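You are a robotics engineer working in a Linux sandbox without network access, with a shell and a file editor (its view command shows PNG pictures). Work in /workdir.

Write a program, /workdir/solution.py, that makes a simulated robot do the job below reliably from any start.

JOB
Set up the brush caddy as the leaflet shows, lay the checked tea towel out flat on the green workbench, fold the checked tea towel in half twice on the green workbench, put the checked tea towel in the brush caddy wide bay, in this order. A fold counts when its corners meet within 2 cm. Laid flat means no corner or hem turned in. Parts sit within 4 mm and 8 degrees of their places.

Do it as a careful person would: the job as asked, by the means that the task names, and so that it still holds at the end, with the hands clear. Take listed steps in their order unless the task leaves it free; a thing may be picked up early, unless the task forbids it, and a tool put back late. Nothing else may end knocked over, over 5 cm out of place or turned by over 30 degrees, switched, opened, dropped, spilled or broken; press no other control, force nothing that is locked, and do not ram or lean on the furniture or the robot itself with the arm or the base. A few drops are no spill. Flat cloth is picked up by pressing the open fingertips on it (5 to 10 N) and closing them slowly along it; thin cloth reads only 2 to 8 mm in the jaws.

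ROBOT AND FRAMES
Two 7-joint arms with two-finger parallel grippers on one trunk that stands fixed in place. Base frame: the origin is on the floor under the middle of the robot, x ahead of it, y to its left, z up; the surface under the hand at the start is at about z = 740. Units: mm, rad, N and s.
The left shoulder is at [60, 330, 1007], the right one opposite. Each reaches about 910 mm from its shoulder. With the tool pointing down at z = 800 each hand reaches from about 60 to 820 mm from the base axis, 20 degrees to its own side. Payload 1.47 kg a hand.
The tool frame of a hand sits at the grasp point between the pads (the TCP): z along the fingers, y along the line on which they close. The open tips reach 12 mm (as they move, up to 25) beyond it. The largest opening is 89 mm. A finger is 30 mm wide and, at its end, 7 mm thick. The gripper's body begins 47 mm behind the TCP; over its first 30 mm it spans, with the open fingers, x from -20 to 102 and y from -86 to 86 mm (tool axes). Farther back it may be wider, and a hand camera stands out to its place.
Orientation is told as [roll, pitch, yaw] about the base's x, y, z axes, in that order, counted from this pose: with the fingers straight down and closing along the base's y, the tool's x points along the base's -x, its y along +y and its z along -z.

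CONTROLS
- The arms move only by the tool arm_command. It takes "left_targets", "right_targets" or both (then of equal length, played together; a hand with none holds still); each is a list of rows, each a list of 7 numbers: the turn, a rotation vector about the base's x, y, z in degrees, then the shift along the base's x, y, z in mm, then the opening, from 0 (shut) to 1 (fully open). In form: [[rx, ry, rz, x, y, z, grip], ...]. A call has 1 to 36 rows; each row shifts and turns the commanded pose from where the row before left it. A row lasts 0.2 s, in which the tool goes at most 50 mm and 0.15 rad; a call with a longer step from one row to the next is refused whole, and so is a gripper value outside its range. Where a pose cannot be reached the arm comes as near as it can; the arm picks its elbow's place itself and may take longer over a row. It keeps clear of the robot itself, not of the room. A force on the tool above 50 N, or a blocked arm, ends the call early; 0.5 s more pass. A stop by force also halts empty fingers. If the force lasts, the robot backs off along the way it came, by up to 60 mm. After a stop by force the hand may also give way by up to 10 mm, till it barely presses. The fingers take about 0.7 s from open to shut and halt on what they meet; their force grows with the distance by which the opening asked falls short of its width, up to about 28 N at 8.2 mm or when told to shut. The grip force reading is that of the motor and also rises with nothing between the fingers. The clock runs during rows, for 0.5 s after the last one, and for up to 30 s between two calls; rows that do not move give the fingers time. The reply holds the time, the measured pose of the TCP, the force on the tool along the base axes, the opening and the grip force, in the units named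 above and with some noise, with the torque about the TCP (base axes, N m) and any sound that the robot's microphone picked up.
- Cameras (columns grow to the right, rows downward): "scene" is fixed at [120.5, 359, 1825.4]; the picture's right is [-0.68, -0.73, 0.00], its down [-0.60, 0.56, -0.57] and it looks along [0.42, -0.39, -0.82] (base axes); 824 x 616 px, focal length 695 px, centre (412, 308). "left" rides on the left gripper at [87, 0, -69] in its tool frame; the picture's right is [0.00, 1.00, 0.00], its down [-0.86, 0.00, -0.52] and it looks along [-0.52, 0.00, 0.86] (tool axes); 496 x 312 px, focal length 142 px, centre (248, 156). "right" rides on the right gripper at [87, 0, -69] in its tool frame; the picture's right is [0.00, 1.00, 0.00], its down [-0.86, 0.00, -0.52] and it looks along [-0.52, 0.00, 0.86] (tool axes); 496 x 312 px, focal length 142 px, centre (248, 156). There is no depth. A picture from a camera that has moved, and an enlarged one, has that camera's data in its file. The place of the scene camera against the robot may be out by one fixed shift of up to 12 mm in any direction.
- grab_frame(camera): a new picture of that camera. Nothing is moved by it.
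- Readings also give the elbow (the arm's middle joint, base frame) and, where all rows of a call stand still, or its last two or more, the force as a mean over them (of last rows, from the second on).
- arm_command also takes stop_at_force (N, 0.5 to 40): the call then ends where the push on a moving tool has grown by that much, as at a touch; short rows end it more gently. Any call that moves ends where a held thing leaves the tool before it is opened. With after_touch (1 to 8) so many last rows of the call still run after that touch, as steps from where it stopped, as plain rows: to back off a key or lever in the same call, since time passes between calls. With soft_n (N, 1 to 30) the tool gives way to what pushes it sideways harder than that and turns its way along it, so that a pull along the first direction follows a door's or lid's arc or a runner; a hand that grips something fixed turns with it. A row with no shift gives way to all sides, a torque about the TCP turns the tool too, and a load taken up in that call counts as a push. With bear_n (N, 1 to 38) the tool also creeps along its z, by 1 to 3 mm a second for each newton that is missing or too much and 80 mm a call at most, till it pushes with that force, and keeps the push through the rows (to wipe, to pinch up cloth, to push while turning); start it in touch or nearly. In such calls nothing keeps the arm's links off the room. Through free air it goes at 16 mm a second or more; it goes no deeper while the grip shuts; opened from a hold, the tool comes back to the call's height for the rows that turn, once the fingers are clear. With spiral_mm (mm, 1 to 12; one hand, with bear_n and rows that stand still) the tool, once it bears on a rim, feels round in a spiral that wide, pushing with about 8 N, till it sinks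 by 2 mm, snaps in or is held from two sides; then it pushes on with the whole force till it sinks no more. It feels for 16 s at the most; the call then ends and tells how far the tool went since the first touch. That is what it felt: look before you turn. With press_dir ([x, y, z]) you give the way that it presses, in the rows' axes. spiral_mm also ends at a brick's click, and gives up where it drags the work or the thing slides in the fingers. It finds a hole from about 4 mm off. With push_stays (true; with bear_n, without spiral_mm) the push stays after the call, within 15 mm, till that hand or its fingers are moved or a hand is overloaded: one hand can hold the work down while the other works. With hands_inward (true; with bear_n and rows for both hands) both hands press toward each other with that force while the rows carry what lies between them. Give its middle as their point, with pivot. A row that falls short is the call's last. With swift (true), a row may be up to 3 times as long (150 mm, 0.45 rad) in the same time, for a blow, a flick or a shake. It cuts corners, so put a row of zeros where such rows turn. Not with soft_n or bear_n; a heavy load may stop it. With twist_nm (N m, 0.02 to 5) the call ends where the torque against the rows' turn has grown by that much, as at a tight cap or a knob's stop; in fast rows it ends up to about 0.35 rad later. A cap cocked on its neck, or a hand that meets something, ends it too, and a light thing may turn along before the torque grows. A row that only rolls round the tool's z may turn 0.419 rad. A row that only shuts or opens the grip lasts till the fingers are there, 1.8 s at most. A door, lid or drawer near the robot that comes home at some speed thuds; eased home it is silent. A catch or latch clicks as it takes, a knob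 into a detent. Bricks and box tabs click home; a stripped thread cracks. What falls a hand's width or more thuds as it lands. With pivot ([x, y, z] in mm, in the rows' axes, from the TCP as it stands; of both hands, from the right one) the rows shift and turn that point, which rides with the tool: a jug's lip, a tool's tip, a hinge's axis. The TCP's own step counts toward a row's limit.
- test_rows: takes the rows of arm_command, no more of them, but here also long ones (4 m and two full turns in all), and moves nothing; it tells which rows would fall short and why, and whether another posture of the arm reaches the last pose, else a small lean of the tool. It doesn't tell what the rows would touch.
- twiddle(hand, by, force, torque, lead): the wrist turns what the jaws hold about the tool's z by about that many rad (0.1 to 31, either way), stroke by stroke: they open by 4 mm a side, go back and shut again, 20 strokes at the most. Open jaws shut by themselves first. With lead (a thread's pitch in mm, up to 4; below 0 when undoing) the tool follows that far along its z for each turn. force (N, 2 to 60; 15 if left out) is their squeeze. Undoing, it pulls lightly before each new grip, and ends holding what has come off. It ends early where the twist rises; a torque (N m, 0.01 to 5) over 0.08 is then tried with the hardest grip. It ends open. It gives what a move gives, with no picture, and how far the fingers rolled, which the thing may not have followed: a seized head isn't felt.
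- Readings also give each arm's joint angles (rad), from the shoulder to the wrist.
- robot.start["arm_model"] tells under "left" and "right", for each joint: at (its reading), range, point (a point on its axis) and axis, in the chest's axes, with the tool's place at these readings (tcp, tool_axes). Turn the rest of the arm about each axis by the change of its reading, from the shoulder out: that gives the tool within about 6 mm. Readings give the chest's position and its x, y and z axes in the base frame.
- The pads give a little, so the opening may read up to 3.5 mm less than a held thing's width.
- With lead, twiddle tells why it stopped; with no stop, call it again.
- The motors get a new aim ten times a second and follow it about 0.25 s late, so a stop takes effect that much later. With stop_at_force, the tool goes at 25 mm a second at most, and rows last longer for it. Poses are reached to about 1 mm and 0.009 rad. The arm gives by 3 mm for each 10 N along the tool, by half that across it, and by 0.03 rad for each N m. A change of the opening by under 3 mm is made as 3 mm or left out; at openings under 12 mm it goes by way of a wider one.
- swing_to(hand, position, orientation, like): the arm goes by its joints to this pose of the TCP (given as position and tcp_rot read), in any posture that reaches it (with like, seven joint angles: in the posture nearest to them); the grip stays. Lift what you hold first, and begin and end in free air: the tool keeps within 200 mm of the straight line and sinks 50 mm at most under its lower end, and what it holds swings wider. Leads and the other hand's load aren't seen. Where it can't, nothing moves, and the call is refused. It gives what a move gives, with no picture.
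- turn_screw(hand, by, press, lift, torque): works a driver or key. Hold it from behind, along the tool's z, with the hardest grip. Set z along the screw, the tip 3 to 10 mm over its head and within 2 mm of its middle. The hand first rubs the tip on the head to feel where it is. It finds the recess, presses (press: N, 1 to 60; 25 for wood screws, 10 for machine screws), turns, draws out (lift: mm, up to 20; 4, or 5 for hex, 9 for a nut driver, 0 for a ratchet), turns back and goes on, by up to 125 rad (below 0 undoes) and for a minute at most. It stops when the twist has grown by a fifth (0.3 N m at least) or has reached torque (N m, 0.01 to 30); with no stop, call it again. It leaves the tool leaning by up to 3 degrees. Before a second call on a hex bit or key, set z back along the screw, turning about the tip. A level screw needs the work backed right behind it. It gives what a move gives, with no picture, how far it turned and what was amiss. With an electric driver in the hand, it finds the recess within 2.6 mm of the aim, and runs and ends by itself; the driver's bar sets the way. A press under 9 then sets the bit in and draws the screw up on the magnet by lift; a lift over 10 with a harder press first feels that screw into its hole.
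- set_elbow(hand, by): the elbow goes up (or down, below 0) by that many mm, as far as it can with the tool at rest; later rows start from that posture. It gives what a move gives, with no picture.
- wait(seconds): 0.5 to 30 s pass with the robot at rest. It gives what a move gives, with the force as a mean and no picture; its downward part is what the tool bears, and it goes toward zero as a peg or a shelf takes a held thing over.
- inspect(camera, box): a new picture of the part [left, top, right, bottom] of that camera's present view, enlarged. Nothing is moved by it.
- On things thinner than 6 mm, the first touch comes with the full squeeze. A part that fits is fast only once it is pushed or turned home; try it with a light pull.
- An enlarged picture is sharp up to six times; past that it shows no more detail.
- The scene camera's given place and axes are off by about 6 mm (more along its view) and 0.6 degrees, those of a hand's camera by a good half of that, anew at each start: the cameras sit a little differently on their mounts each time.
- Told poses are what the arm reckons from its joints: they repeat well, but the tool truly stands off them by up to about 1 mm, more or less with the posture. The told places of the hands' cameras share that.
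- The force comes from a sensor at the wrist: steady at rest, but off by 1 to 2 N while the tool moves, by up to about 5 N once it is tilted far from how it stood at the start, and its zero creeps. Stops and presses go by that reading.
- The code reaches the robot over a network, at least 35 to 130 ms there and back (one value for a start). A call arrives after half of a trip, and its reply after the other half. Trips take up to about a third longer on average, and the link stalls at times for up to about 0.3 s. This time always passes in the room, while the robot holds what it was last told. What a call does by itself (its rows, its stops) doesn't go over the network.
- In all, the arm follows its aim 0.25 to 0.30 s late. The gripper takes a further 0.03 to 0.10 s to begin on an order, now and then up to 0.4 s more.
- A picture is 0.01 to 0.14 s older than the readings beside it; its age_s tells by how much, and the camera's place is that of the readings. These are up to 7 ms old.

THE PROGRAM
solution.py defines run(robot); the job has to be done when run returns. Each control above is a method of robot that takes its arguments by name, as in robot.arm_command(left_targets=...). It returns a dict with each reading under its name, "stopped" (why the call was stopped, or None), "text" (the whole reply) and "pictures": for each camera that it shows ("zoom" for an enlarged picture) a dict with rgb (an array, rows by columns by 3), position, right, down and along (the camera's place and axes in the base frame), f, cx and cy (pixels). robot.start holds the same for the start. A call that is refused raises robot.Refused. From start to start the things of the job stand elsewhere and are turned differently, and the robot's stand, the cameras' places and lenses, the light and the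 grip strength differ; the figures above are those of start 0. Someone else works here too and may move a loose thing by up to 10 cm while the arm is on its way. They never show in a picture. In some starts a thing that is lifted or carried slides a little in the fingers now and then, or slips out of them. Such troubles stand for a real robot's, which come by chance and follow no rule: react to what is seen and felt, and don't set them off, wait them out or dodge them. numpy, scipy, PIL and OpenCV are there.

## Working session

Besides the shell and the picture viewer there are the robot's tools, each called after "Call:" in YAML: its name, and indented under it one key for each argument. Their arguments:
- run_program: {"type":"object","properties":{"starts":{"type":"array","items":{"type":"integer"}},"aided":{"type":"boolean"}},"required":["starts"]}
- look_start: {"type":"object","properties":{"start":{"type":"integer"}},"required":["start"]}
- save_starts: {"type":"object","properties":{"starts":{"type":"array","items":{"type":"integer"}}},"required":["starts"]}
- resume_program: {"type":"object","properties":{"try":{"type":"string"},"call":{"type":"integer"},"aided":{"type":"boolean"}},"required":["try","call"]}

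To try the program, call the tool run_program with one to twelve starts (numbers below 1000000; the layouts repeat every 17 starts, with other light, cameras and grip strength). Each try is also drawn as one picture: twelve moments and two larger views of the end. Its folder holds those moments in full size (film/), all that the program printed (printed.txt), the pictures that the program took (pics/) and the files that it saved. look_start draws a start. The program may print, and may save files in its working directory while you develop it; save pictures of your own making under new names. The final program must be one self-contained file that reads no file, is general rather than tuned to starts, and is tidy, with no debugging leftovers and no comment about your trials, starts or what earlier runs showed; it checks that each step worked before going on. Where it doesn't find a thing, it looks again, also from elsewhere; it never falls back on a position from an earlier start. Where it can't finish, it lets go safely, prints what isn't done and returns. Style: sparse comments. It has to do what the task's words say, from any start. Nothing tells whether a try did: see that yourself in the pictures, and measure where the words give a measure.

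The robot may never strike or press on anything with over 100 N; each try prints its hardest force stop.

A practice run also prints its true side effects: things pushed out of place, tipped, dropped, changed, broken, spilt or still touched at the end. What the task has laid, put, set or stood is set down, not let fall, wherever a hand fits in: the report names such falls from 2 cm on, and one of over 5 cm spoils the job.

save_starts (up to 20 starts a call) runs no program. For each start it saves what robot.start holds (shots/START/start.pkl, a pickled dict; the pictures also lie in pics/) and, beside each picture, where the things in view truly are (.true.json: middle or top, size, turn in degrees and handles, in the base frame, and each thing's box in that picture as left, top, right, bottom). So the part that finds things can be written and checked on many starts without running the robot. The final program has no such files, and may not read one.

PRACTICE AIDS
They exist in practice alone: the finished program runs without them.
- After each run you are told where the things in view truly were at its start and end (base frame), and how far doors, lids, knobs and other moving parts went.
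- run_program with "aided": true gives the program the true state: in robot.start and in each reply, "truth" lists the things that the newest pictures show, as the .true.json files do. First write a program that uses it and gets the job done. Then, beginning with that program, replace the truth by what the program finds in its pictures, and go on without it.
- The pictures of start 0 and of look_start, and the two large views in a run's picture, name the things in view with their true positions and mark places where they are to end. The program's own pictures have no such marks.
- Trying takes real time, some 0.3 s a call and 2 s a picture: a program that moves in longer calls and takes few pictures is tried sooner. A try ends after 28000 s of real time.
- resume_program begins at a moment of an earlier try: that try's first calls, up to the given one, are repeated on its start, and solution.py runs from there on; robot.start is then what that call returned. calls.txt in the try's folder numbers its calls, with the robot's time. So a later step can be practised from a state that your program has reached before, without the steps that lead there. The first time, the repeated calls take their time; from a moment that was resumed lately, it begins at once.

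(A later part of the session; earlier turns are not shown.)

```bash
cd /workdir && cat src/60_towel_seen.py; cat tmp/ov.sh; bash tmp/ov.sh 102 700 | head -80
```

```text
# ---------------------------------------------------------------- seeing the towel

WIDTH, LENGTH = 300.0, 312.0


class Plan:
    """Pictures laid out on a level plane at 1 mm a pixel; rows run along -x and columns along -y."""

    def __init__(self, views, low, high, z):
        self.origin, self.eye = np.array(high, float), views[0].eye
        rows, cols = np.ceil(self.origin - low).astype(int)
        self.xy = self.origin - np.stack(np.mgrid[:rows, :cols], -1)
        points = np.concatenate([self.xy, np.full((rows, cols, 1), z)], -1)
        total, weight = np.zeros((rows, cols, 3), np.float32), np.zeros((rows, cols), np.float32)
        for view in views:
            uv = view.project(points).astype(np.float32)
            border = np.minimum(uv, np.float32([view.width - 1, view.height - 1]) - uv).min(-1)
            w = np.clip(border / 10, 0, 1)
            total += w[..., None] * cv2.remap(view.rgb, uv[..., 0], uv[..., 1], cv2.INTER_LINEAR)
            weight += w
        self.seen = weight > 0.05
        self.rgb = total / np.maximum(weight, 1e-3)[..., None]

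    def sample(self, image, xy):
        index = self.origin - np.asarray(xy, float)
        return ndimage.map_coordinates(image, [index[..., 0], index[..., 1]], order=1, mode="nearest")


def disc(radius):
    return cv2.getStructuringElement(cv2.MORPH_ELLIPSE, (2 * radius + 1,) * 2)


def fit_line(points):
    centre = points.mean(0)
    _, s, vt = np.linalg.svd(points - centre, full_matrices=False)
    along = vt[0] * np.sign(vt[0] @ (points[-1] - points[0]))
    return centre, along, s[1] / np.sqrt(len(points))


def crossing(p, u, q, v):
    return p + u * np.linalg.solve(np.array([u, -v]).T, q - p)[0]


def squared(inward):
    """The hems of a square corner with that bisector, the left one first."""
    return direction(heading(inward) + 45), direction(heading(inward) - 45)


class Corner:
    def __init__(self, tip, hems, score):
        self.tip, self.hems, self.score = tip, hems, score
        self.inward = unit(hems[0] + hems[1])


class Cloth:
    """The towel as seen from above: its outline and the corners that lie free."""

    def __init__(self, plan, allowed):
        self.plan = plan
        green, self.blue = chroma(cv2.GaussianBlur(plan.rgb, (0, 0), 0.8))
        allowed = allowed & plan.seen
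        bench = allowed & (green > 0.6 * np.percentile(green[allowed], 70))
        level, cast = np.median(green[bench]), np.median(self.blue[bench])
        self.grey = np.log(cv2.GaussianBlur(plan.rgb[..., 0], (0, 0), 0.8) + 6)
        checks = self.blue - ndimage.median_filter(self.blue[::4, ::4], 9).repeat(4, 0).repeat(4, 1)[
            :green.shape[0], :green.shape[1]] > 0.22
        mask = allowed & (green < 0.42 * level) & (self.blue > cast - 0.75)
        mask = cv2.morphologyEx(np.uint8(mask), cv2.MORPH_OPEN, disc(2))
        labels, n = ndimage.label(cv2.morphologyEx(mask, cv2.MORPH_CLOSE, disc(2)))
        votes = np.bincount(labels[checks & (ndimage.binary_erosion(mask, iterations=3))], minlength=n + 1)
        votes[0] = 0
        self.found = votes.max() > 150
        if not self.found:
            return
        self.mask = ndimage.binary_fill_holes(labels == votes.argmax())
        self.share = self.mask.sum() / WIDTH / LENGTH
        self.centre = plan.xy[self.mask].mean(0)
        self.outline = self.trace()
        self.corners = self.find_corners()

    def trace(self):
        """The outline, anticlockwise, a point each millimetre."""
        contour = max(cv2.findContours(np.uint8(self.mask), cv2.RETR_EXTERNAL, cv2.CHAIN_APPROX_NONE)[0], key=len)
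        points = ndimage.gaussian_filter1d(self.plan.origin - contour[:, 0, ::-1], 1.5, axis=0, mode="wrap")
        if cv2.contourArea(np.float32(points), True) < 0:
            points = points[::-1]
        points = np.vstack([points, points[:1]])
        run = np.r_[0, np.cumsum(np.linalg.norm(np.diff(points, axis=0), axis=1))]
        steps = np.arange(0, run[-1], 1.0)
        return np.stack([np.interp(steps, run, points[:, 0]), np.interp(steps, run, points[:, 1])], 1)

    def weave(self, tip, hems, size=30):
        """How well the checks near a corner run along its two hems, from -1 to 1."""
        a, b = np.mgrid[3:size + 3, 3:size + 3]
        patch = self.plan.sample(self.grey, tip + a[..., None] * hems[0] + b[..., None] * hems[1])
        slope = np.gradient(patch, axis=0) + 1j * np.gradient(patch, axis=1)
        return float(np.real(slope ** 4 / (np.abs(slope) ** 2 + 1e-9)).sum() / (np.abs(slope) ** 2).sum())

    def find_corners(self):
        line, n = self.outline, len(self.outline)
        before, after = line - np.roll(line, 12, 0), np.roll(line, -12, 0) - line
        bend = np.degrees(np.arctan2(before[:, 0] * after[:, 1] - before[:, 1] * after[:, 0], (before * after).sum(1)))
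        corners = []
        for i in np.flatnonzero((bend > 50) & (bend == ndimage.maximum_filter1d(bend, 25, mode="wrap"))):
            (p, u, e0), (q, v, e1) = (fit_line(line[(i + s * np.arange(4, 30)) % n]) for s in (1, -1))
            angle = np.degrees(np.arccos(u @ v))
            if not 45 < angle < 130:
                continue
            tip = crossing(p, u, q, v)
            score = self.weave(tip, (u, v)) - abs(angle - 90) / 70 - 0.2 * (e0 + e1) - max(0, norm(tip - line[i]) - 3) / 12
            corners.append(Corner(tip if norm(tip - line[i]) < 6 else line[i], (u, v), score))
        return sorted(corners, key=lambda c: -c.score)

    def corner_near(self, xy, within):
        near = [c for c in self.corners if norm(c.tip - xy) < within]
        return max(near, key=lambda c: c.score - norm(c.tip - xy) / (2 * within)) if near else None

    def point(self, way):
        """The tip that lies farthest that way, and the direction from it into the cloth."""
        tip = self.outline[np.argmax(self.outline @ way)]
        corner = self.corner_near(tip, 12)
        if corner and corner.score > -0.4:
            return corner.tip, corner.inward
        return tip, unit(self.plan.xy[self.mask & (np.linalg.norm(self.plan.xy - tip, axis=-1) < 45)].mean(0) - tip)

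    def ends(self):
        """Two ends that lie far apart, true corners if there are such; the left one first."""
        far = self.farthest_from(self.farthest_from(self.centre))
        ends = [c for c in self.corners if c.score > -0.6]
        for way in np.outer([1, -1], unit(far - self.farthest_from(far))):
            tip, inward = self.point(way)
            ends.append(Corner(tip, [inward] * 2, -0.7))
        pair = max(((a, b) for a in ends for b in ends), key=lambda p: norm(p[0].tip - p[1].tip) + 40 * (p[0].score + p[1].score))
        return sorted(pair, key=lambda c: c.tip[0] / 3 - c.tip[1])

    def apex(self, head):
        """Of the two corners at the top of a triangle, the one that is farther from its head."""
        end = self.farthest_from(head)
        (tip, inward), (other, _) = (self.point(direction(heading(end - head) + angle)) for angle in (68, 57))
        if not 190 < norm(tip - head) < 320:
            raise Failed("no corner came free")
        if norm(other - head) < 325 and norm(other - tip) < 60:
            tip = other
        near = [c for c in self.corners if c.score > -0.4 and norm(c.tip - tip) < 70 and c.inward @ inward > 0.8]
        guess = Corner(tip, squared(unit(head - tip) + unit(end - tip)), 0)
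        return max(near + [guess], key=lambda c: norm(c.tip - head) - 8 * (c is guess))

    def box(self):
        """The middle, the long direction (to the left), the length and the width of the rectangle round it."""
        centre, size, angle = cv2.minAreaRect(np.float32(self.outline))
        along = direction(angle + 90 * (size[1] > size[0]))
        return np.array(centre), along * np.sign(along[1]), max(size), min(size)

    def quad(self):
        """The four lines that fit the outline, as their crossings: far left, near left, near right, far right."""
        n = len(self.outline)
        ends = [np.argmax(self.outline @ direction(heading(self.box()[1]) % 90 // 45 * -90 + heading(self.box()[1]) % 90 + a))
                for a in (45, 135, 225, 315)]
        sides = []
        for a, b in zip(ends, np.roll(ends, -1)):
            length = max((b - a) % n, 10)
            sides.append(fit_line(self.outline[(a + np.arange(length // 10, length - length // 10)) % n])[:2])
        return np.array([crossing(*sides[k - 1], *sides[k]) if abs(sides[k - 1][1] @ sides[k][1]) < 0.9 else self.outline[ends[k]]
                         for k in range(4)])

    def sides(self):
        """The lengths of the left, near, right and far sides of the quad."""
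        corners = self.quad()
        return np.linalg.norm(corners - np.roll(corners, -1, 0), axis=1)

    @property
    def axes(self):
        """The directions of the weave: the one that is nearest to ahead, and the one to its left."""
        slope = (np.gradient(self.grey, axis=0) + 1j * np.gradient(self.grey, axis=1))[ndimage.binary_erosion(self.mask, iterations=4)]
        ahead = direction(np.degrees(np.angle((slope ** 4 / (np.abs(slope) ** 2 + 1e-9)).sum())) / 4)
        return ahead, perp(ahead)

    def four(self):
        """The likeliest corners of a towel that lies open: far left, near left, near right, far right."""
        corners = []
        for angle in heading(self.axes[0]) + np.array([45, 135, 225, 315]):
            way = direction(angle)
            tip, inward = self.point(way)
            near = [c for c in self.corners if c.score > -0.5 and (tip - c.tip) @ way < 35 and c.inward @ way < -0.5
                    and unit(c.tip - self.centre) @ way > 0.9]
            corners.append(near[0] if near else Corner(tip, [inward] * 2, -1.0))
        return corners

    def frame(self):
        """The corners of the rectangle round it that runs along the weave, in the same order."""
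        axes = np.array(self.axes)
        (near, right), (far, left) = np.percentile(self.outline @ axes.T, [1, 99], axis=0)
        return np.array([[far, left], [near, left], [near, right], [far, right]]) @ axes

    def bow(self, a, b):
        """How far the outline strays from the straight line, on its way anticlockwise from one corner to another."""
        n = len(self.outline)
        first, last = (np.argmin(np.linalg.norm(self.outline - corner.tip, axis=1)) for corner in (a, b))
        points = self.outline[(first + np.arange((last - first) % n + 1)) % n]
        return np.abs((points - a.tip) @ perp(unit(b.tip - a.tip))).max()

    def flaws(self):
        """How far each of the four corners, with its hems, is from lying flat; up to 1 is good."""
        corners = self.four()
        bows = [self.bow(corners[k - 1], corners[k]) / 7.5 for k in range(4)]
        return np.array([max(1 - 3 * (corner.score + 0.05), bows[k], bows[k - 3]) for k, corner in enumerate(corners)])

    def is_flat(self, slack):
        sides = self.sides()
        return (self.share >= 0.975 and self.flaws().max() < 1 + 0.1 * slack and sides.min() > 285 - slack
                and max(sides[::2].min(), sides[1::2].min()) > 303 - slack)

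    def cleanest_hem(self, favoured):
        """The two corners of a hem that lies free, best one across from what is amiss and that runs the favoured way."""
        amiss, hems = unit(self.frame().mean(0) - self.centre), []
        for a, b in itertools.permutations(self.corners, 2):
            along, length = unit(b.tip - a.tip), norm(b.tip - a.tip)
            if 225 < length < 335 and self.bow(a, b) < 35:
                sides = (a, a.hems[0] @ along, (along, perp(along))), (b, -b.hems[1] @ along, (perp(along), -along))
                pair = [c if c.score > -0.35 and fit > 0.85 else Corner(c.tip, square, min(c.score, -0.6)) for c, fit, square in sides]
                worse, better = sorted(c.score for c in pair)
                if worse > -0.35 or (worse > -1.5 and better > -0.1):
                    clean = worse + better - self.bow(a, b) / 50 - max(295 - length, 0) / 100
                    hems.append((clean + 0.25 * perp(along) @ amiss + along @ favoured, *pair))
        return max(hems, key=lambda hem: hem[0])[1:] if hems else None

    def farthest_from(self, xy):
        return self.outline[np.argmax(np.linalg.norm(self.outline - xy, axis=1))]



for d in runs/$1_start*; do echo "== ${d##*start}: $(grep -E '^(MARK|TROUBLE|FORCED|FOUR)' $d/log.txt | awk '/^FOUR/{printf "%s ", $2} /^MARK/{printf "%s ", $2} /^TROUBLE/{printf "[%s] ", substr($0,9,40)} /^FORCED/{printf "FORCED "}')"; grep -E '^(SAY|JUDGE|BAY|HEIGHTS|FAILED)' $d/log.txt | grep -v 'SAY spin' | cut -c1-${2:-140}; done
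== 102: [no blue tube is in sight and in reach] 0.2 draw 0.4 tri open 0.75 far 0.79 near 0.99 curl [the left hand did not get to its place] 0.99 fold1 spin fold2 FORCED 0.26 pull 0.36 tri open 0.78 far 0.91 near 0.95 far 0.96 turn 0.92 rehang 0.88 far 0.92 near 0.95 near 0.95 far 0.93 turn 0.79 turn 0.81 turn 0.83 draw 0.71 turn 0.71 rehang 0.83 far 0.86 [the towel does not lie flat] 
HEIGHTS [-1.3, 9.0, -0.9, -10.2] [np.float64(0.3887379687140416), np.float64(0.20877460344472604), np.float64(0.2572058232384883), np.float64(-0.32893369442508674)] [[602.8, -258.3], [306.5, -254.0], [303.1, -573.1], [598.2, -560.1]]
HEIGHTS [-3.0, 5.9, -2.0, -5.3] [np.float64(0.3793540705771188), np.float64(0.30149990626912865), np.float64(0.27619341966802624), np.float64(-0.04209724001225071)] [[602.1, -259.0], [306.8, -255.0], [303.1, -573.2], [598.3, -561.2]]
SAY flat [321.0, 296.0] [292.0, 318.0, 290.0, 313.0] 0.98 [294, 433, 302, 315, 420, 294] [1, 10, 4, 1]
SAY fold1 [324.0, 152.0] [148.0, 322.0, 148.0, 318.0] 0.52 [13, 321, 314, 312, 305, 9] [1, 11, 6, 1]
SAY fold2 [162.0, 162.0] [152.0, 164.0, 164.0, 149.0] 0.26 [14, 19, 14, 20, 15, 6] [3, 15, 1, 4]
JUDGE 12.52 1.72 -10.25 -2.93
== 103: 0.18 draw 0.35 tri open 0.83 far 0.88 near 1.0 far 1.0 fold1 spin fold2 FORCED 0.26 pull 0.29 tri 0.22 pull 0.26 tri [the towel is out of reach] 0.23 draw 0.25 draw 0.42 tri 0.49 pull 0.32 tri [the towel is out of reach] 0.26 draw 0.36 tri open [the towel slipped out] 0.32 draw 0.32 tri open 0.36 draw 0.38 tri 0.36 [the towel does not lie flat] 
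HEIGHTS [-0.9, -0.0, 1.5, -11.1] [np.float64(0.3659762255655741), np.float64(0.4215196011008162), np.float64(0.24342454469163638), np.float64(0.06994915150780835)] [[619.2, -235.3], [327.4, -242.0], [329.4, -560.4], [625.3, -549.6]]
SAY flat [322.0, 296.0] [291.0, 316.0, 294.0, 317.0] 0.99 [292, 433, 312, 317, 426, 294] [1, 1, 4, 1]
SAY fold1 [324.0, 151.0] [148.0, 323.0, 148.0, 318.0] 0.51 [4, 321, 317, 317, 313, 5] [4, 5, 7, 4]
SAY fold2 [168.0, 156.0] [158.0, 154.0, 168.0, 148.0] 0.26 [11, 15, 12, 12, 12, 5] [12, 10, 1, 1]
JUDGE 2.08 5.69 -3.72 -3.46
== 104: 0.2 draw 0.35 tri open 0.38 draw 0.44 tri open 0.81 far 0.86 near 0.97 far 0.99 fold1 spin fold2 FORCED 0.27 pull 0.31 tri 0.25 pull 0.34 tri open 0.82 far 0.91 near 0.95 turn 0.89 turn 0.89 rehang 0.89 far 0.92 near 0.97 far 1.0 fold1 spin fold2 restore stow 
HEIGHTS [1.4, -0.9, 0.9, -10.8] [np.float64(0.2539723624460185), np.float64(0.33148214390796843), np.float64(0.19797725888351372), np.float64(-0.0848120775453483)] [[599.0, -244.0], [304.9, -248.0], [301.5, -565.1], [596.7, -558.6]]
SAY flat [321.0, 298.0] [290.0, 311.0, 296.0, 313.0] 0.99 [294, 434, 313, 315, 427, 294] [6, 1, 5, 1]
SAY fold1 [326.0, 151.0] [149.0, 326.0, 149.0, 315.0] 0.53 [12, 324, 317, 315, 308, 9] [1, 4, 7, 2]
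SAY fold2 [169.0, 157.0] [158.0, 156.0, 171.0, 147.0] 0.26 [16, 9, 4, 13, 17, 8] [6, 12, 1, 4]
JUDGE 2.84 7.39 -5.28 -5.74
HEIGHTS [2.5, -0.8, -0.0, -2.1] [np.float64(0.3253172124460014), np.float64(0.28409214984265846), np.float64(0.26277554988705754), np.float64(0.06345853651774619)] [[597.2, -227.9], [301.8, -221.4], [293.6, -537.0], [588.5, -545.2]]
SAY flat [319.0, 299.0] [293.0, 315.0, 296.0, 316.0] 1.0 [295, 431, 315, 316, 434, 296] [3, 1, 3, 1]
SAY fold1 [320.0, 152.0] [148.0, 319.0, 149.0, 316.0] 0.5 [5, 315, 314, 317, 316, 3] [6, 1, 1, 3]
SAY fold2 [161.0, 154.0] [152.0, 152.0, 159.0, 149.0] 0.24 [10, 14, 12, 5, 10, 13] [1, 3, 4, 12]
JUDGE -0.52 -1.03 -7.94 -4.32
SAY before [160.0, 154.0] [152.0, 152.0, 159.0, 148.0] 0.24 [10, 14, 12, 5, 10, 13] [1, 3, 4, 12]
SAY stowed [154.0, 151.0] [128.0, 148.0, 142.0, 152.0] 0.21 [2, 6, 17, 4, 17, 17] [9, 10, 14, 20]
BAY [-82.0, -87.7] [76.0, 67.6] 0.22
== 106: 0.17 draw 0.19 draw 0.25 tri open 0.75 far 0.8 near 0.99 fold1 spin fold2 [the corners of the second fold do not me] 0.26 pull 0.45 tri open 0.87 far 0.88 near 0.93 far 0.97 turn 0.95 rehang 0.85 far 0.87 near 0.88 turn 0.74 turn 0.75 rehang 0.89 far 0.93 near 1.0 far 1.0 fold1 spin fold2 restore stow 
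HEIGHTS [0.9, 3.1, 3.3, 0.0] [np.float64(0.49536767147114613), np.float64(0.44153381414561116), np.float64(0.3213163211651732), -1.0] [[630.0, -280.3], [340.2, -223.6], [286.4, -536.7], [575.7, -586.1]]
SAY flat [319.0, 296.0] [291.0, 317.0, 294.0, 311.0] 0.99 [295, 429, 309, 316, 430, 293] [1, 1, 1, 1]
SAY fold1 [321.0, 151.0] [146.0, 317.0, 149.0, 316.0] 0.51 [2, 316, 316, 315, 315, 2] [1, 3, 7, 5]
SAY fold2 [163.0, 160.0] [155.0, 166.0, 160.0, 148.0] 0.26 [6, 18, 16, 15, 13, 2] [5, 7, 1, 2]
JUDGE 16.07 -0.02 -5.57 -2.32
HEIGHTS [2.5, 5.6, 7.9, 6.1] [np.float64(0.3352073299724797), np.float64(0.41485264385248033), np.float64(0.10337478422502573), np.float64(0.1668005898488335)] [[625.2, -208.1], [333.3, -197.6], [322.6, -519.6], [614.7, -527.3]]
SAY flat [322.0, 295.0] [292.0, 319.0, 294.0, 314.0] 1.0 [292, 433, 316, 317, 428, 291] [1, 1, 4, 5]
SAY fold1 [323.0, 151.0] [146.0, 321.0, 149.0, 316.0] 0.51 [4, 318, 318, 316, 316, 5] [2, 4, 6, 1]
SAY fold2 [170.0, 153.0] [162.0, 155.0, 172.0, 144.0] 0.26 [14, 20, 8, 9, 8, 12] [10, 9, 1, 6]
JUDGE 3.08 10.55 0.28 -8.13
SAY before [170.0, 153.0] [162.0, 155.0, 172.0, 143.0] 0.26 [14, 20, 8, 9, 8, 12] [10, 9, 1, 6]
SAY stowed [159.0, 156.0] [147.0, 158.0, 140.0, 149.0] 0.24 [15, 23, 15, 14, 10, 10] [22, 19, 9, 18]
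BAY [-82.9, -95.9] [74.1, 65.8] 0.24
== 107: 0.19 draw 0.26 draw 0.41 tri open 0.82 far 0.83 near 0.96 turn 0.92 turn 0.91 turn 0.91 draw 0.77 turn 0.74 turn 0.74 turn 0.74 draw 0.66 turn 0.69 rehang 0.82 far 0.89 near 0.97 far 0.98 fold1 spin [the corners of the first fold do not mee] 0.52 pull 0.37 tri 0.29 pull 0.36 tri open 0.81 far 0.91 near 0.99 fold1 spin fold2 [the corners of the second fold do not me] 0.26 [the towel does not lie flat] 
HEIGHTS [-0.8, 0.5, 1.9, -1.7] [np.float64(0.42425731130458466), np.float64(0.42683525990903504), np.float64(0.2427818575160424), np.float64(0.12896347448059067)] [[639.7, -252.0], [349.7, -236.2], [331.8, -551.1], [623.4, -563.9]]
SAY flat [319.0, 296.0] [286.0, 314.0, 295.0, 316.0] 0.98 [290, 430, 314, 316, 427, 291] [1, 1, 4, 2]
SAY fold1 [326.0, 158.0] [153.0, 321.0, 147.0, 321.0] 0.52 [27, 302, 314, 314, 326, 13] [1, 1, 8, 3]
HEIGHTS [1.7, 1.6, 5.1, 2.2] [np.float64(0.39774791099644313), np.float64(0.28605172436369525), np.float64(0.09341983631365428), np.float64(0.13562814055726785)] [[618.3, -254.9], [324.6, -238.6], [305.0, -556.8], [597.1, -570.4]]
SAY flat [321.0, 295.0] [292.0, 319.0, 292.0, 314.0] 0.99 [293, 431, 312, 316, 427, 292] [1, 1, 3, 8]
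SAY fold1 [324.0, 150.0] [148.0, 323.0, 147.0, 316.0] 0.51 [6, 319, 316, 314, 311, 4] [1, 1, 8, 6]
SAY fold2 [170.0, 153.0] [154.0, 150.0, 173.0, 151.0] 0.26 [16, 15, 7, 4, 13, 10] [6, 7, 4, 1]
JUDGE -0.94 11.62 -7.09 -0.08
== 109: 0.18 draw 0.26 tri open 0.73 far 0.85 near 0.96 far 0.99 fold1 spin fold2 [the corners of the second fold do not me] 0.3 pull 0.36 tri open 0.86 far 0.9 near 0.99 curl [the left hand did not get to its place] 0.98 curl [the left hand did not get to its place] 0.98 fold1 spin fold2 [the corners of the second fold do not me] 0.27 pull 0.43 tri open 0.83 far 0.88 near 0.96 far 0.96 far 0.96 [the towel does not lie flat] 
HEIGHTS [-1.3, 1.9, 0.4, -2.3] [np.float64(0.37783033268554483), np.float64(0.20214996682529568), np.float64(0.3482108189759464), np.float64(0.34820242922110944)] [[618.0, -223.4], [304.8, -233.5], [312.3, -529.4], [622.0, -517.0]]
SAY flat [314.0, 302.0] [308.0, 293.0, 313.0, 296.0] 0.99 [294, 433, 311, 311, 423, 294] [5, 4, 2, 11]
SAY fold1 [303.0, 162.0] [157.0, 302.0, 159.0, 295.0] 0.52 [297, 301, 16, 4, 291, 295] [1, 1, 2, 15]
SAY fold2 [201.0, 191.0] [179.0, 210.0, 174.0, 142.0] 0.3 [56, 48, 62, 102, 116, 16] [10, 2, 5, 11]
JUDGE 49.08 22.77 27.97 -19.29
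HEIGHTS [-1.4, -3.4, 8.3, -6.0] [np.float64(0.3472983208738729), np.float64(0.2301513876866823), np.float64(0.306203709126791), np.float64(-0.03191123229905829)] [[602.9, -239.3], [310.3, -236.2], [316.6, -549.2], [609.5, -546.4]]
HEIGHTS [-1.9, -1.3, 10.3, -6.0] [np.float64(0.3113706141708931), np.float64(0.19942962278604995), np.float64(0.21050418979769753), np.float64(0.029405467288829784)] [[602.3, -239.4], [310.1, -235.2], [316.9, -548.8], [609.5, -546.0]]
HEIGHTS [-3.0, -2.5, 9.1, -6.3] [np.float64(0.34763644800518345), np.float64(0.1756002468542328), np.float64(0.2510113864751866), np.float64(0.001535135562295356)] [[601.9, -240.1], [310.2, -235.7], [316.8, -549.4], [609.4, -546.4]]
SAY flat [320.0, 295.0] [290.0, 316.0, 291.0, 314.0] 0.98 [292, 431, 309, 307, 414, 287] [3, 3, 1, 16]
SAY fold1 [324.0, 151.0] [148.0, 322.0, 148.0, 315.0] 0.51 [11, 322, 308, 313, 300, 22] [6, 1, 3, 19]
SAY fold2 [182.0, 158.0] [157.0, 159.0, 181.0, 144.0] 0.27 [11, 39, 13, 33, 8, 39] [12, 2, 1, 1]
JUDGE 7.41 19.73 -5.03 -7.66
== 110: 0.21 draw 0.31 tri open 0.94 far 0.98 fold1 spin fold2 FORCED 0.26 pull 0.27 tri 0.25 pull 0.33 tri 0.24 pull 0.29 tri 0.22 pull 0.28 tri 0.22 pull 0.27 tri open 0.79 far 0.83 near 0.99 far 0.98 fold1 spin fold2 restore stow 
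HEIGHTS [4.5, 1.1, 3.0, -26.4] [np.float64(0.34413465823205835), np.float64(0.28121302686629207), np.float64(0.11742385024773072), np.float64(0.1245496613684676)] [[624.4, -238.7], [342.5, -274.6], [366.8, -587.5], [658.5, -550.9]]
SAY flat [321.0, 294.0] [285.0, 312.0, 295.0, 318.0] 0.97 [284, 431, 312, 312, 420, 294] [1, 1, 8, 2]
SAY fold1 [323.0, 151.0] [146.0, 321.0, 148.0, 317.0] 0.51 [8, 320, 315, 312, 307, 12] [2, 3, 11, 1]
SAY fold2 [167.0, 155.0] [158.0, 156.0, 169.0, 144.0] 0.26 [17, 13, 9, 10, 9, 6] [7, 7, 1, 7]
JUDGE 5.75 7.16 -4.38 -6.48
HEIGHTS [7.5, -0.8, 3.7, -1.6] [np.float64(0.21998056538247213), np.float64(0.18532611168596846), np.float64(0.13308845711258896), np.float64(0.20757660270535616)] [[608.0, -190.5], [313.6, -219.0], [333.8, -532.3], [627.6, -508.1]]
SAY flat [321.0, 295.0] [289.0, 315.0, 289.0, 315.0] 0.98 [294, 431, 315, 314, 428, 291] [1, 1, 9, 1]
SAY fold1 [321.0, 150.0] [148.0, 319.0, 148.0, 317.0] 0.52 [2, 318, 314, 317, 313, 5] [3, 1, 1, 3]
SAY fold2 [169.0, 154.0] [157.0, 154.0, 170.0, 147.0] 0.27 [8, 12, 5, 5, 12, 15] [2, 2, 3, 5]
JUDGE 3.53 9.6 -3.04 -3.0
SAY before [169.0, 154.0] [158.0, 154.0, 170.0, 147.0] 0.27 [8, 12, 5, 5, 12, 15] [2, 2, 3, 5]
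SAY stowed [161.0, 157.0] [144.0, 154.0, 154.0, 153.0] 0.24 [13, 23, 18, 10, 18, 21] [12, 9, 9, 19]
BAY [-94.6, -96.5] [73.6, 65.6] 0.25
== 112: 0.22 draw 0.36 draw 0.46 tri open 0.35 draw 0.37 tri open 0.81 far 0.85 near 0.99 far 1.0 fold1 spin fold2 [the corners of the second fold do not me] 0.27 pull 0.34 tri 0.32 pull 0.38 tri open 0.83 far 0.86 near 0.91 turn 0.86 turn 0.88 rehang 0.86 far 0.93 near 0.96 far 0.97 [the towel does not lie flat] 
HEIGHTS [6.6, 12.8, 7.4, -1.9] [np.float64(0.2172024323847646), np.float64(0.09160715918741047), np.float64(-0.02902127014000963), np.float64(-0.123715104275869)] [[582.0, -234.7], [286.7, -259.6], [304.3, -578.6], [599.4, -554.3]]
SAY flat [328.0, 297.0] [292.0, 315.0, 295.0, 316.0] 0.99 [290, 435, 315, 310, 420, 294] [8, 16, 5, 1]
```

```bash
cd /workdir && cat src/20_motion.py; cat mock2.py | head -60; cat tmp/m4.py
```

```text
# ---------------------------------------------------------------- motion

class Hand:
    """One arm with its gripper and camera."""

    def __init__(self, rig, side):
        self.rig, self.side = rig, side
        self.chain = Chain(rig.reply, side)
        self.grip = FULL_OPENING if self.opening > 85 else self.opening
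        self.grip = 0.0 if self.read("grip_force") > 15 else self.grip  # DEV
        self.lens = Lens()

    def read(self, name):
        return self.rig.reply[f"{self.side}_{name}"]

    @property
    def p(self):
        return np.array(self.read("position"), float)

    @property
    def R(self):
        return Rotation.from_euler("xyz", self.read("tcp_rot")).as_matrix() @ TOOL_DOWN

    @property
    def tip(self):
        return self.p + TIP * self.R[:, 2]

    @property
    def yaw(self):
        return split_pose(self.R)[1]

    @property
    def q(self):
        return np.array(self.read("joint angles"), float)

    @property
    def opening(self):
        return float(self.read("opening"))

    @property
    def force(self):
        return np.array(self.rig.reply.get(f"{self.side}_mean force", self.read("wrist_force")), float)

    @property
    def moment(self):
        return np.array(self.read("moment"), float)

    def bearing(self, p):
        return heading(np.asarray(p)[:2] - self.chain.shoulder[:2])

    def reaches(self, p, R):
        return self.chain.solve(np.asarray(p, float), R) is not None

    def forearm_gap(self, p, R, blocks):
        joints = self.chain.forward(self.chain.solve(p, R))[2]
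        return clearance(np.linspace(joints[3], joints[5], 12), blocks)

    def leaning(self, p, R, pivot, rise=0.0):
        """The pose leant about a pivot just enough to reach it, and that much higher; unchanged if no lean helps."""
        axis = at(-perp(direction(self.bearing(pivot))), 0)
        far = norm(pivot[:2] - self.chain.shoulder[:2]) > 450
        for angle in range(0, 67, 3) if far else range(0, -43, -3):
            lean = turn(axis, angle)
            pose = pivot + lean @ (p - pivot), lean @ R
            if self.reaches(*pose) and (not rise or self.reaches(pose[0] + rise * UP, pose[1])):
                return pose
        return p, R

    def pose(self, p, yaw, rise=0.0):
        """A pose at p with the fingers down, as nearly as the arm's reach allows."""
        p = np.asarray(p, float)
        return self.leaning(p, tool(yaw), p, rise)

    def tip_pose(self, tip, R, rise=0.0):
        """The pose that has the fingertips at a place, leant as far as the arm's reach needs."""
        return self.leaning(tip - TIP * R[:, 2], R, tip, rise)

    def allows(self, p, yaw):
        """The yaw nearest to the one given that the wrist can take at p."""
        off = wrap(yaw - self.bearing(p))
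        return yaw - off + np.copysign(max(abs(off), 24), off)

    def leg(self, start, end, q, speed, spin):
        """Poses along a straight line, turning the way round that the wrist allows."""
        (p0, R0), (p1, R1) = start, end
        (lean0, yaw0), (lean1, yaw1) = split_pose(R0), split_pose(R1)
        short = wrap(yaw1 - yaw0)
        best = None
        for swing in (short, short - np.copysign(360, short)):
            angle = abs(swing) + np.degrees(norm(lean1 - lean0))
            n = max(1, int(np.ceil(max(norm(p1 - p0) / speed, angle / spin) - 1e-6)))
            poses = [(p0 + (p1 - p0) * s, join_pose(lean0 + (lean1 - lean0) * s, yaw0 + swing * s))
                     for s in np.arange(1, n + 1) / n]
            now, slack = q, 1.0
            for pose in poses:
                after = self.chain.track(now, *pose)
                now = now if after is None else after
                slack = min(slack, np.pi - 0.09 - np.abs(now[[4, 6]]).max())
            if best is None or slack > max(best[0] + 0.05, -0.02):
                best = slack, poses, now
            if slack > -0.02:
                break
        return best[1], best[2]

    def path(self, *stops, speed=45.0, spin=8.0):
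        """The poses, row by row, through the stops: points, or (point, orientation) pairs."""
        poses, q = [(self.p, self.R)], self.chain.posture(self.p, self.R)
        if q is None:
            q = self.q
        q[6] = self.q[6] + wrap(q[6] - self.q[6], 2 * np.pi)
        for stop in stops:
            p, R = stop if isinstance(stop, tuple) else (stop, poses[-1][1])
            more, q = self.leg(poses[-1], (np.asarray(p, float), R), q, speed, spin)
            poses += more
        return poses

    def rows(self, *stops, speed=45.0, spin=8.0, grip=None):
        if grip is not None:
            self.grip = grip
        poses = self.path(*stops, speed=speed, spin=spin)
        return [self.row(b[0] - a[0], np.degrees(rotvec(b[1] @ a[1].T))) for a, b in zip(poses, poses[1:])]

    def row(self, shift=(0, 0, 0), spin=(0, 0, 0)):
        return [*map(float, spin), *map(float, shift), float(np.clip(self.grip / FULL_OPENING, 0, 1))]

    def play(self, rows, **options):
        return self.rig.play({self: rows}, **options)

    def move(self, *stops, speed=45.0, spin=8.0, grip=None, **options):
        return self.play(self.rows(*stops, speed=speed, spin=spin, grip=grip), **options)

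    def travel(self, p, R):
        """Goes to a pose in free air, by a swing of the whole arm where straight rows will not do."""
        self.move((p, R))
        if abs(self.q[2]) > 0.6:
            self.raise_elbow()
        if not self.is_at(p, R):
            self.move((p, R))
        if not self.is_at(p, R):
            self.move(self.leaning(at(self.p, max(self.p[2], BENCH + 280)), self.R, self.p))
            self.swing(*self.leaning(at(p, max(p[2], BENCH + 280)), R, p))
            self.move((p, R))
        if not self.is_at(p, R):
            raise Failed(f"the {self.side} hand did not get to its place")

    def raise_elbow(self):
        try:
            self.rig.reply = self.rig.robot.set_elbow(hand=self.side, by=200)
        except self.rig.robot.Refused as e:
            log("elbow refused", e)  # DEV
            return
        log_reply(self.rig.reply, {self: []}, {"elbow": self.q.tolist()})  # DEV

    def is_at(self, p, R):
        return norm(self.p - p) < 5 and norm(rotvec(R @ self.R.T)) < 0.06

    def swing(self, p, R, swivel=0.0):
        """Goes through free air into the elbow-up posture for a pose."""
        like = self.chain.solve(p, R, swivel)
        like = self.chain.solve(p, R) if like is None else like
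        if like is None:
            return False
        try:
            self.rig.reply = self.rig.robot.swing_to(
                hand=self.side, position=[float(x) for x in p], like=[float(x) for x in like],
                orientation=[float(x) for x in Rotation.from_matrix(R @ TOOL_DOWN).as_euler("xyz")])
        except self.rig.robot.Refused as e:
            log("swing refused", e)  # DEV
            return False
        log_reply(self.rig.reply, {self: []}, {"swing": self.q.tolist()})  # DEV
        return True

    def shift(self, by, speed=45.0, **options):
        n = max(1, int(np.ceil(norm(by) / speed)))
        return self.play([self.row(np.asarray(by, float) / n)] * n, **options)

    def grip_rows(self, opening, steps=1):
        rows = []
        for self.grip in np.linspace(min(self.grip, self.opening) if opening < self.grip else self.opening,
                                     opening, steps + 1)[1:]:
            rows.append(self.row())
        return rows

    def set_grip(self, opening, steps=1):
        return self.play(self.grip_rows(opening, steps) + [self.row()])

    def picture(self, box=None):
        return self.rig.picture(self.side, box)


class Rig:
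    """The robot with its latest readings."""

    def __init__(self, robot):
        self.robot, self.reply = robot, robot.start
        self.left, self.right = Hand(self, "left"), Hand(self, "right")
        self.hands = {"left": self.left, "right": self.right}

    def play(self, rows, **options):
        """Plays the rows of one or both hands; returns why they were cut short, if they were."""
        n = max(len(r) for r in rows.values())
        rows = {hand: r + [hand.row()] * (n - len(r)) for hand, r in rows.items()}
        for i in range(0, n, 36):
            self.reply = self.robot.arm_command(**{f"{h.side}_targets": r[i:i + 36] for h, r in rows.items()}, **options)
            log_reply(self.reply, rows, options)  # DEV
            if self.reply["stopped"]:
                return self.reply["stopped"]
        return None

    def together(self, *stops, speed=40.0):
        """Takes both hands through stops, each a pair (left, right) of (fingertip place, orientation)."""
        hands = self.left, self.right
        rows, poses, now = {h: [] for h in hands}, [(h.p, h.R) for h in hands], [(h.tip, h.R) for h in hands]
        for stop in stops:
            pieces = int(np.ceil(max(norm(b[0] - a[0]) for a, b in zip(now, stop)) / (3 * speed) + 1e-6))
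            for s in np.arange(1, pieces + 1) / pieces:
                goals = [h.tip_pose(a[0] + s * (b[0] - a[0]), cv2.Rodrigues(s * rotvec(b[1] @ a[1].T))[0] @ a[1])
                         for h, a, b in zip(hands, now, stop)]
                log("DUET", [(h.reaches(*g), int(np.degrees(norm(split_pose(g[1])[0])))) for h, g in zip(hands, goals)], (lambda a, b: np.linalg.norm(a[:, None] - b, axis=-1).min())(*[p + gripper(0) @ R.T for p, R in goals]))  # DEV
                steps = [(b[0] - a[0], np.degrees(rotvec(b[1] @ a[1].T))) for a, b in zip(poses, goals)]
                n = int(np.ceil(max(max(norm(shift) / speed, norm(spin) / 7.5, 0.5) for shift, spin in steps)))
                for hand, (shift, spin) in zip(hands, steps):
                    rows[hand] += [hand.row(shift / n, spin / n)] * n
                poses = goals
            now = stop
        if self.play(rows) or any(norm(h.p - pose[0]) > 15 for h, pose in zip(hands, poses)):
            raise Failed("the hands did not get to their places")

    def wait(self, seconds=0.5):
        self.reply = self.robot.wait(seconds=seconds)

    def picture(self, camera, box=None):
        if box is None:
            reply = self.robot.grab_frame(camera=camera)
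        else:
            reply = self.robot.inspect(camera=camera, box=[int(b) for b in box])
        data = reply["pictures"][camera if box is None else "zoom"]
        note_truth(reply, data, camera, self)  # DEV
        return View(data, self.hands[camera].lens if camera in self.hands else None)


"""Runs the towel moves on a kinematic robot with saved plans."""
import sys,os,pickle; sys.path.insert(0,'/workdir'); sys.path.insert(0,'/workdir/tmp')
import numpy as np,cv2,json
from scipy.spatial.transform import Rotation
n=int(sys.argv[1]); D=f'/workdir/tmp/mock2/x_start{n}'; os.makedirs(D,exist_ok=True); os.chdir(D)
for f in os.listdir('.'): os.remove(f)
g={}; exec(compile(open('/workdir/solution.py').read(),'solution.py','exec'),g)
class Robot:
    class Refused(Exception): pass
    def __init__(s):
        s.start=pickle.load(open(f'/workdir/shots/{n%17}/start.pkl','rb')); s.r=dict(s.start)
        s.ch={h:g['Chain'](s.start,h) for h in('left','right')}
    def out(s,stopped=None,**k):
        s.r['text']=''; s.r['stopped']=stopped; return dict(s.r,**k)
    def set(s,h,p,R):
        q=s.ch[h].posture(p,R)
        if q is None: print('UNREACHABLE',h,p.round()); return False
        if s.ch[h].solve(p,R) is None: print('tight',h,p.round(),round(g['split_pose'](R)[1]),q.round(1))
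        s.r[h+'_joint angles']=q; s.r[h+'_position']=p; s.r[h+'_tcp_rot']=Rotation.from_matrix(R@g['TOOL_DOWN']).as_euler('xyz'); return True
    def arm_command(s,**k):
        stopped=None
        for h in('left','right'):
            rows=k.get(h+'_targets')
            if not rows: continue
            assert 1<=len(rows)<=36
            p=np.array(s.r[h+'_position'],float); R=Rotation.from_euler('xyz',s.r[h+'_tcp_rot']).as_matrix()@g['TOOL_DOWN']
            for r in rows:
                m=3 if k.get('swift') else 1
                assert np.linalg.norm(r[3:6])<=50*m and np.radians(np.linalg.norm(r[:3]))<=0.15*m and 0<=r[6]<=1,r
                p=p+r[3:6]; R=Rotation.from_rotvec(np.radians(r[:3])).as_matrix()@R
            if 'stop_at_force' in k:
                stopped='touch'; p[2]=max(p[2],766)
                if rows[0][4]<-5: p[1]+=50
            s.set(h,p,R); s.r[h+'_opening']=max(rows[-1][6]*88.8,2)
        s.r['clock']+=0.2*len(rows or k['left_targets'])+0.5
        return s.out(stopped)
    def swing_to(s,hand,position,orientation,like): s.set(hand,np.array(position),Rotation.from_euler('xyz',orientation).as_matrix()@g['TOOL_DOWN']); return s.out()
    def set_elbow(s,**k): return s.out()
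    def wait(s,**k): return s.out()
g['note_air']=lambda s:None
class P(g['Plan']):
    def __init__(s,f):
        s.rgb=np.float32(cv2.imread(f.replace('json','png'))[...,::-1]); d=json.load(open(f)); s.origin=np.array(d['origin']); s.d=d
        s.xy=s.origin-np.stack(np.mgrid[:s.rgb.shape[0],:s.rgb.shape[1]],-1); s.seen=s.rgb.sum(-1)>0
def cloth(run,k):
    p=P(f'/workdir/runs/{run}_start{n}/plan{k:02d}.json'); return g['Cloth'](p,p.seen&(p.xy[...,0]>p.xy[...,0].min()+12))
robot=Robot(); rig,S,R=g['load_state'](robot); T=g['Towel'](S)
def step(name,f):
    t=robot.r['clock']
    try: f(); print(name,'ok %.0fs'%(robot.r['clock']-t))
    except g['Failed'] as e: print(name,'Failed',e)
exec(open('/workdir/'+sys.argv[2]).read())
exec(open('/workdir/tmp/m3.py').read().split("T.pinch_layers.__func__")[0])
T.look=lambda *a:tri
narrow=fake([h+[-10,-15],h+[-10,-215],h+[290,-225],h+[280,-15]])
goal=np.minimum(h+[140,-150],425)
for a in (90,-90,20): step('turn %d'%a,lambda:T.turn_round(narrow,a,goal)); step('turnfull',lambda:T.turn_round(full,a,goal))
o=goal-h; far=fake(rect(max(o[0]-150,S.front-h[0]+3),o[0]+150,0,-300)); hem=far.cleanest_hem(np.array([0,.5])); print([c.tip.round() for c in hem],T.in_left_reach(hem[1].tip),far.flaws().round(1))
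step('rehang',lambda:T.rehang(*hem)); step('pull',lambda:T.pull_open(stack))
pl=T.pinch_layers; T.pinch_layers=lambda a,b,c,d,e,least=1:pl(a,b,c,d,e,1)
step('fold1',lambda:T.fold_across(full)); step('spin',lambda:T.turn_round(strip,90,h+[155,-155])); step('fold2',lambda:T.fold_again(strip2))
g['LOG'].flush(); L=[l for l in open('log.txt') if l.startswith('DUET')]
print('least gap',min(float(l.split()[-1]) for l in L),'bad',sum('False' in l for l in L),'of',len(L),[l.strip() for l in open('log.txt') if l.startswith('PINCH')])
for a in (90,-90): step('curl',lambda:T.turn_round(full,a,h+[150,-150]))
```

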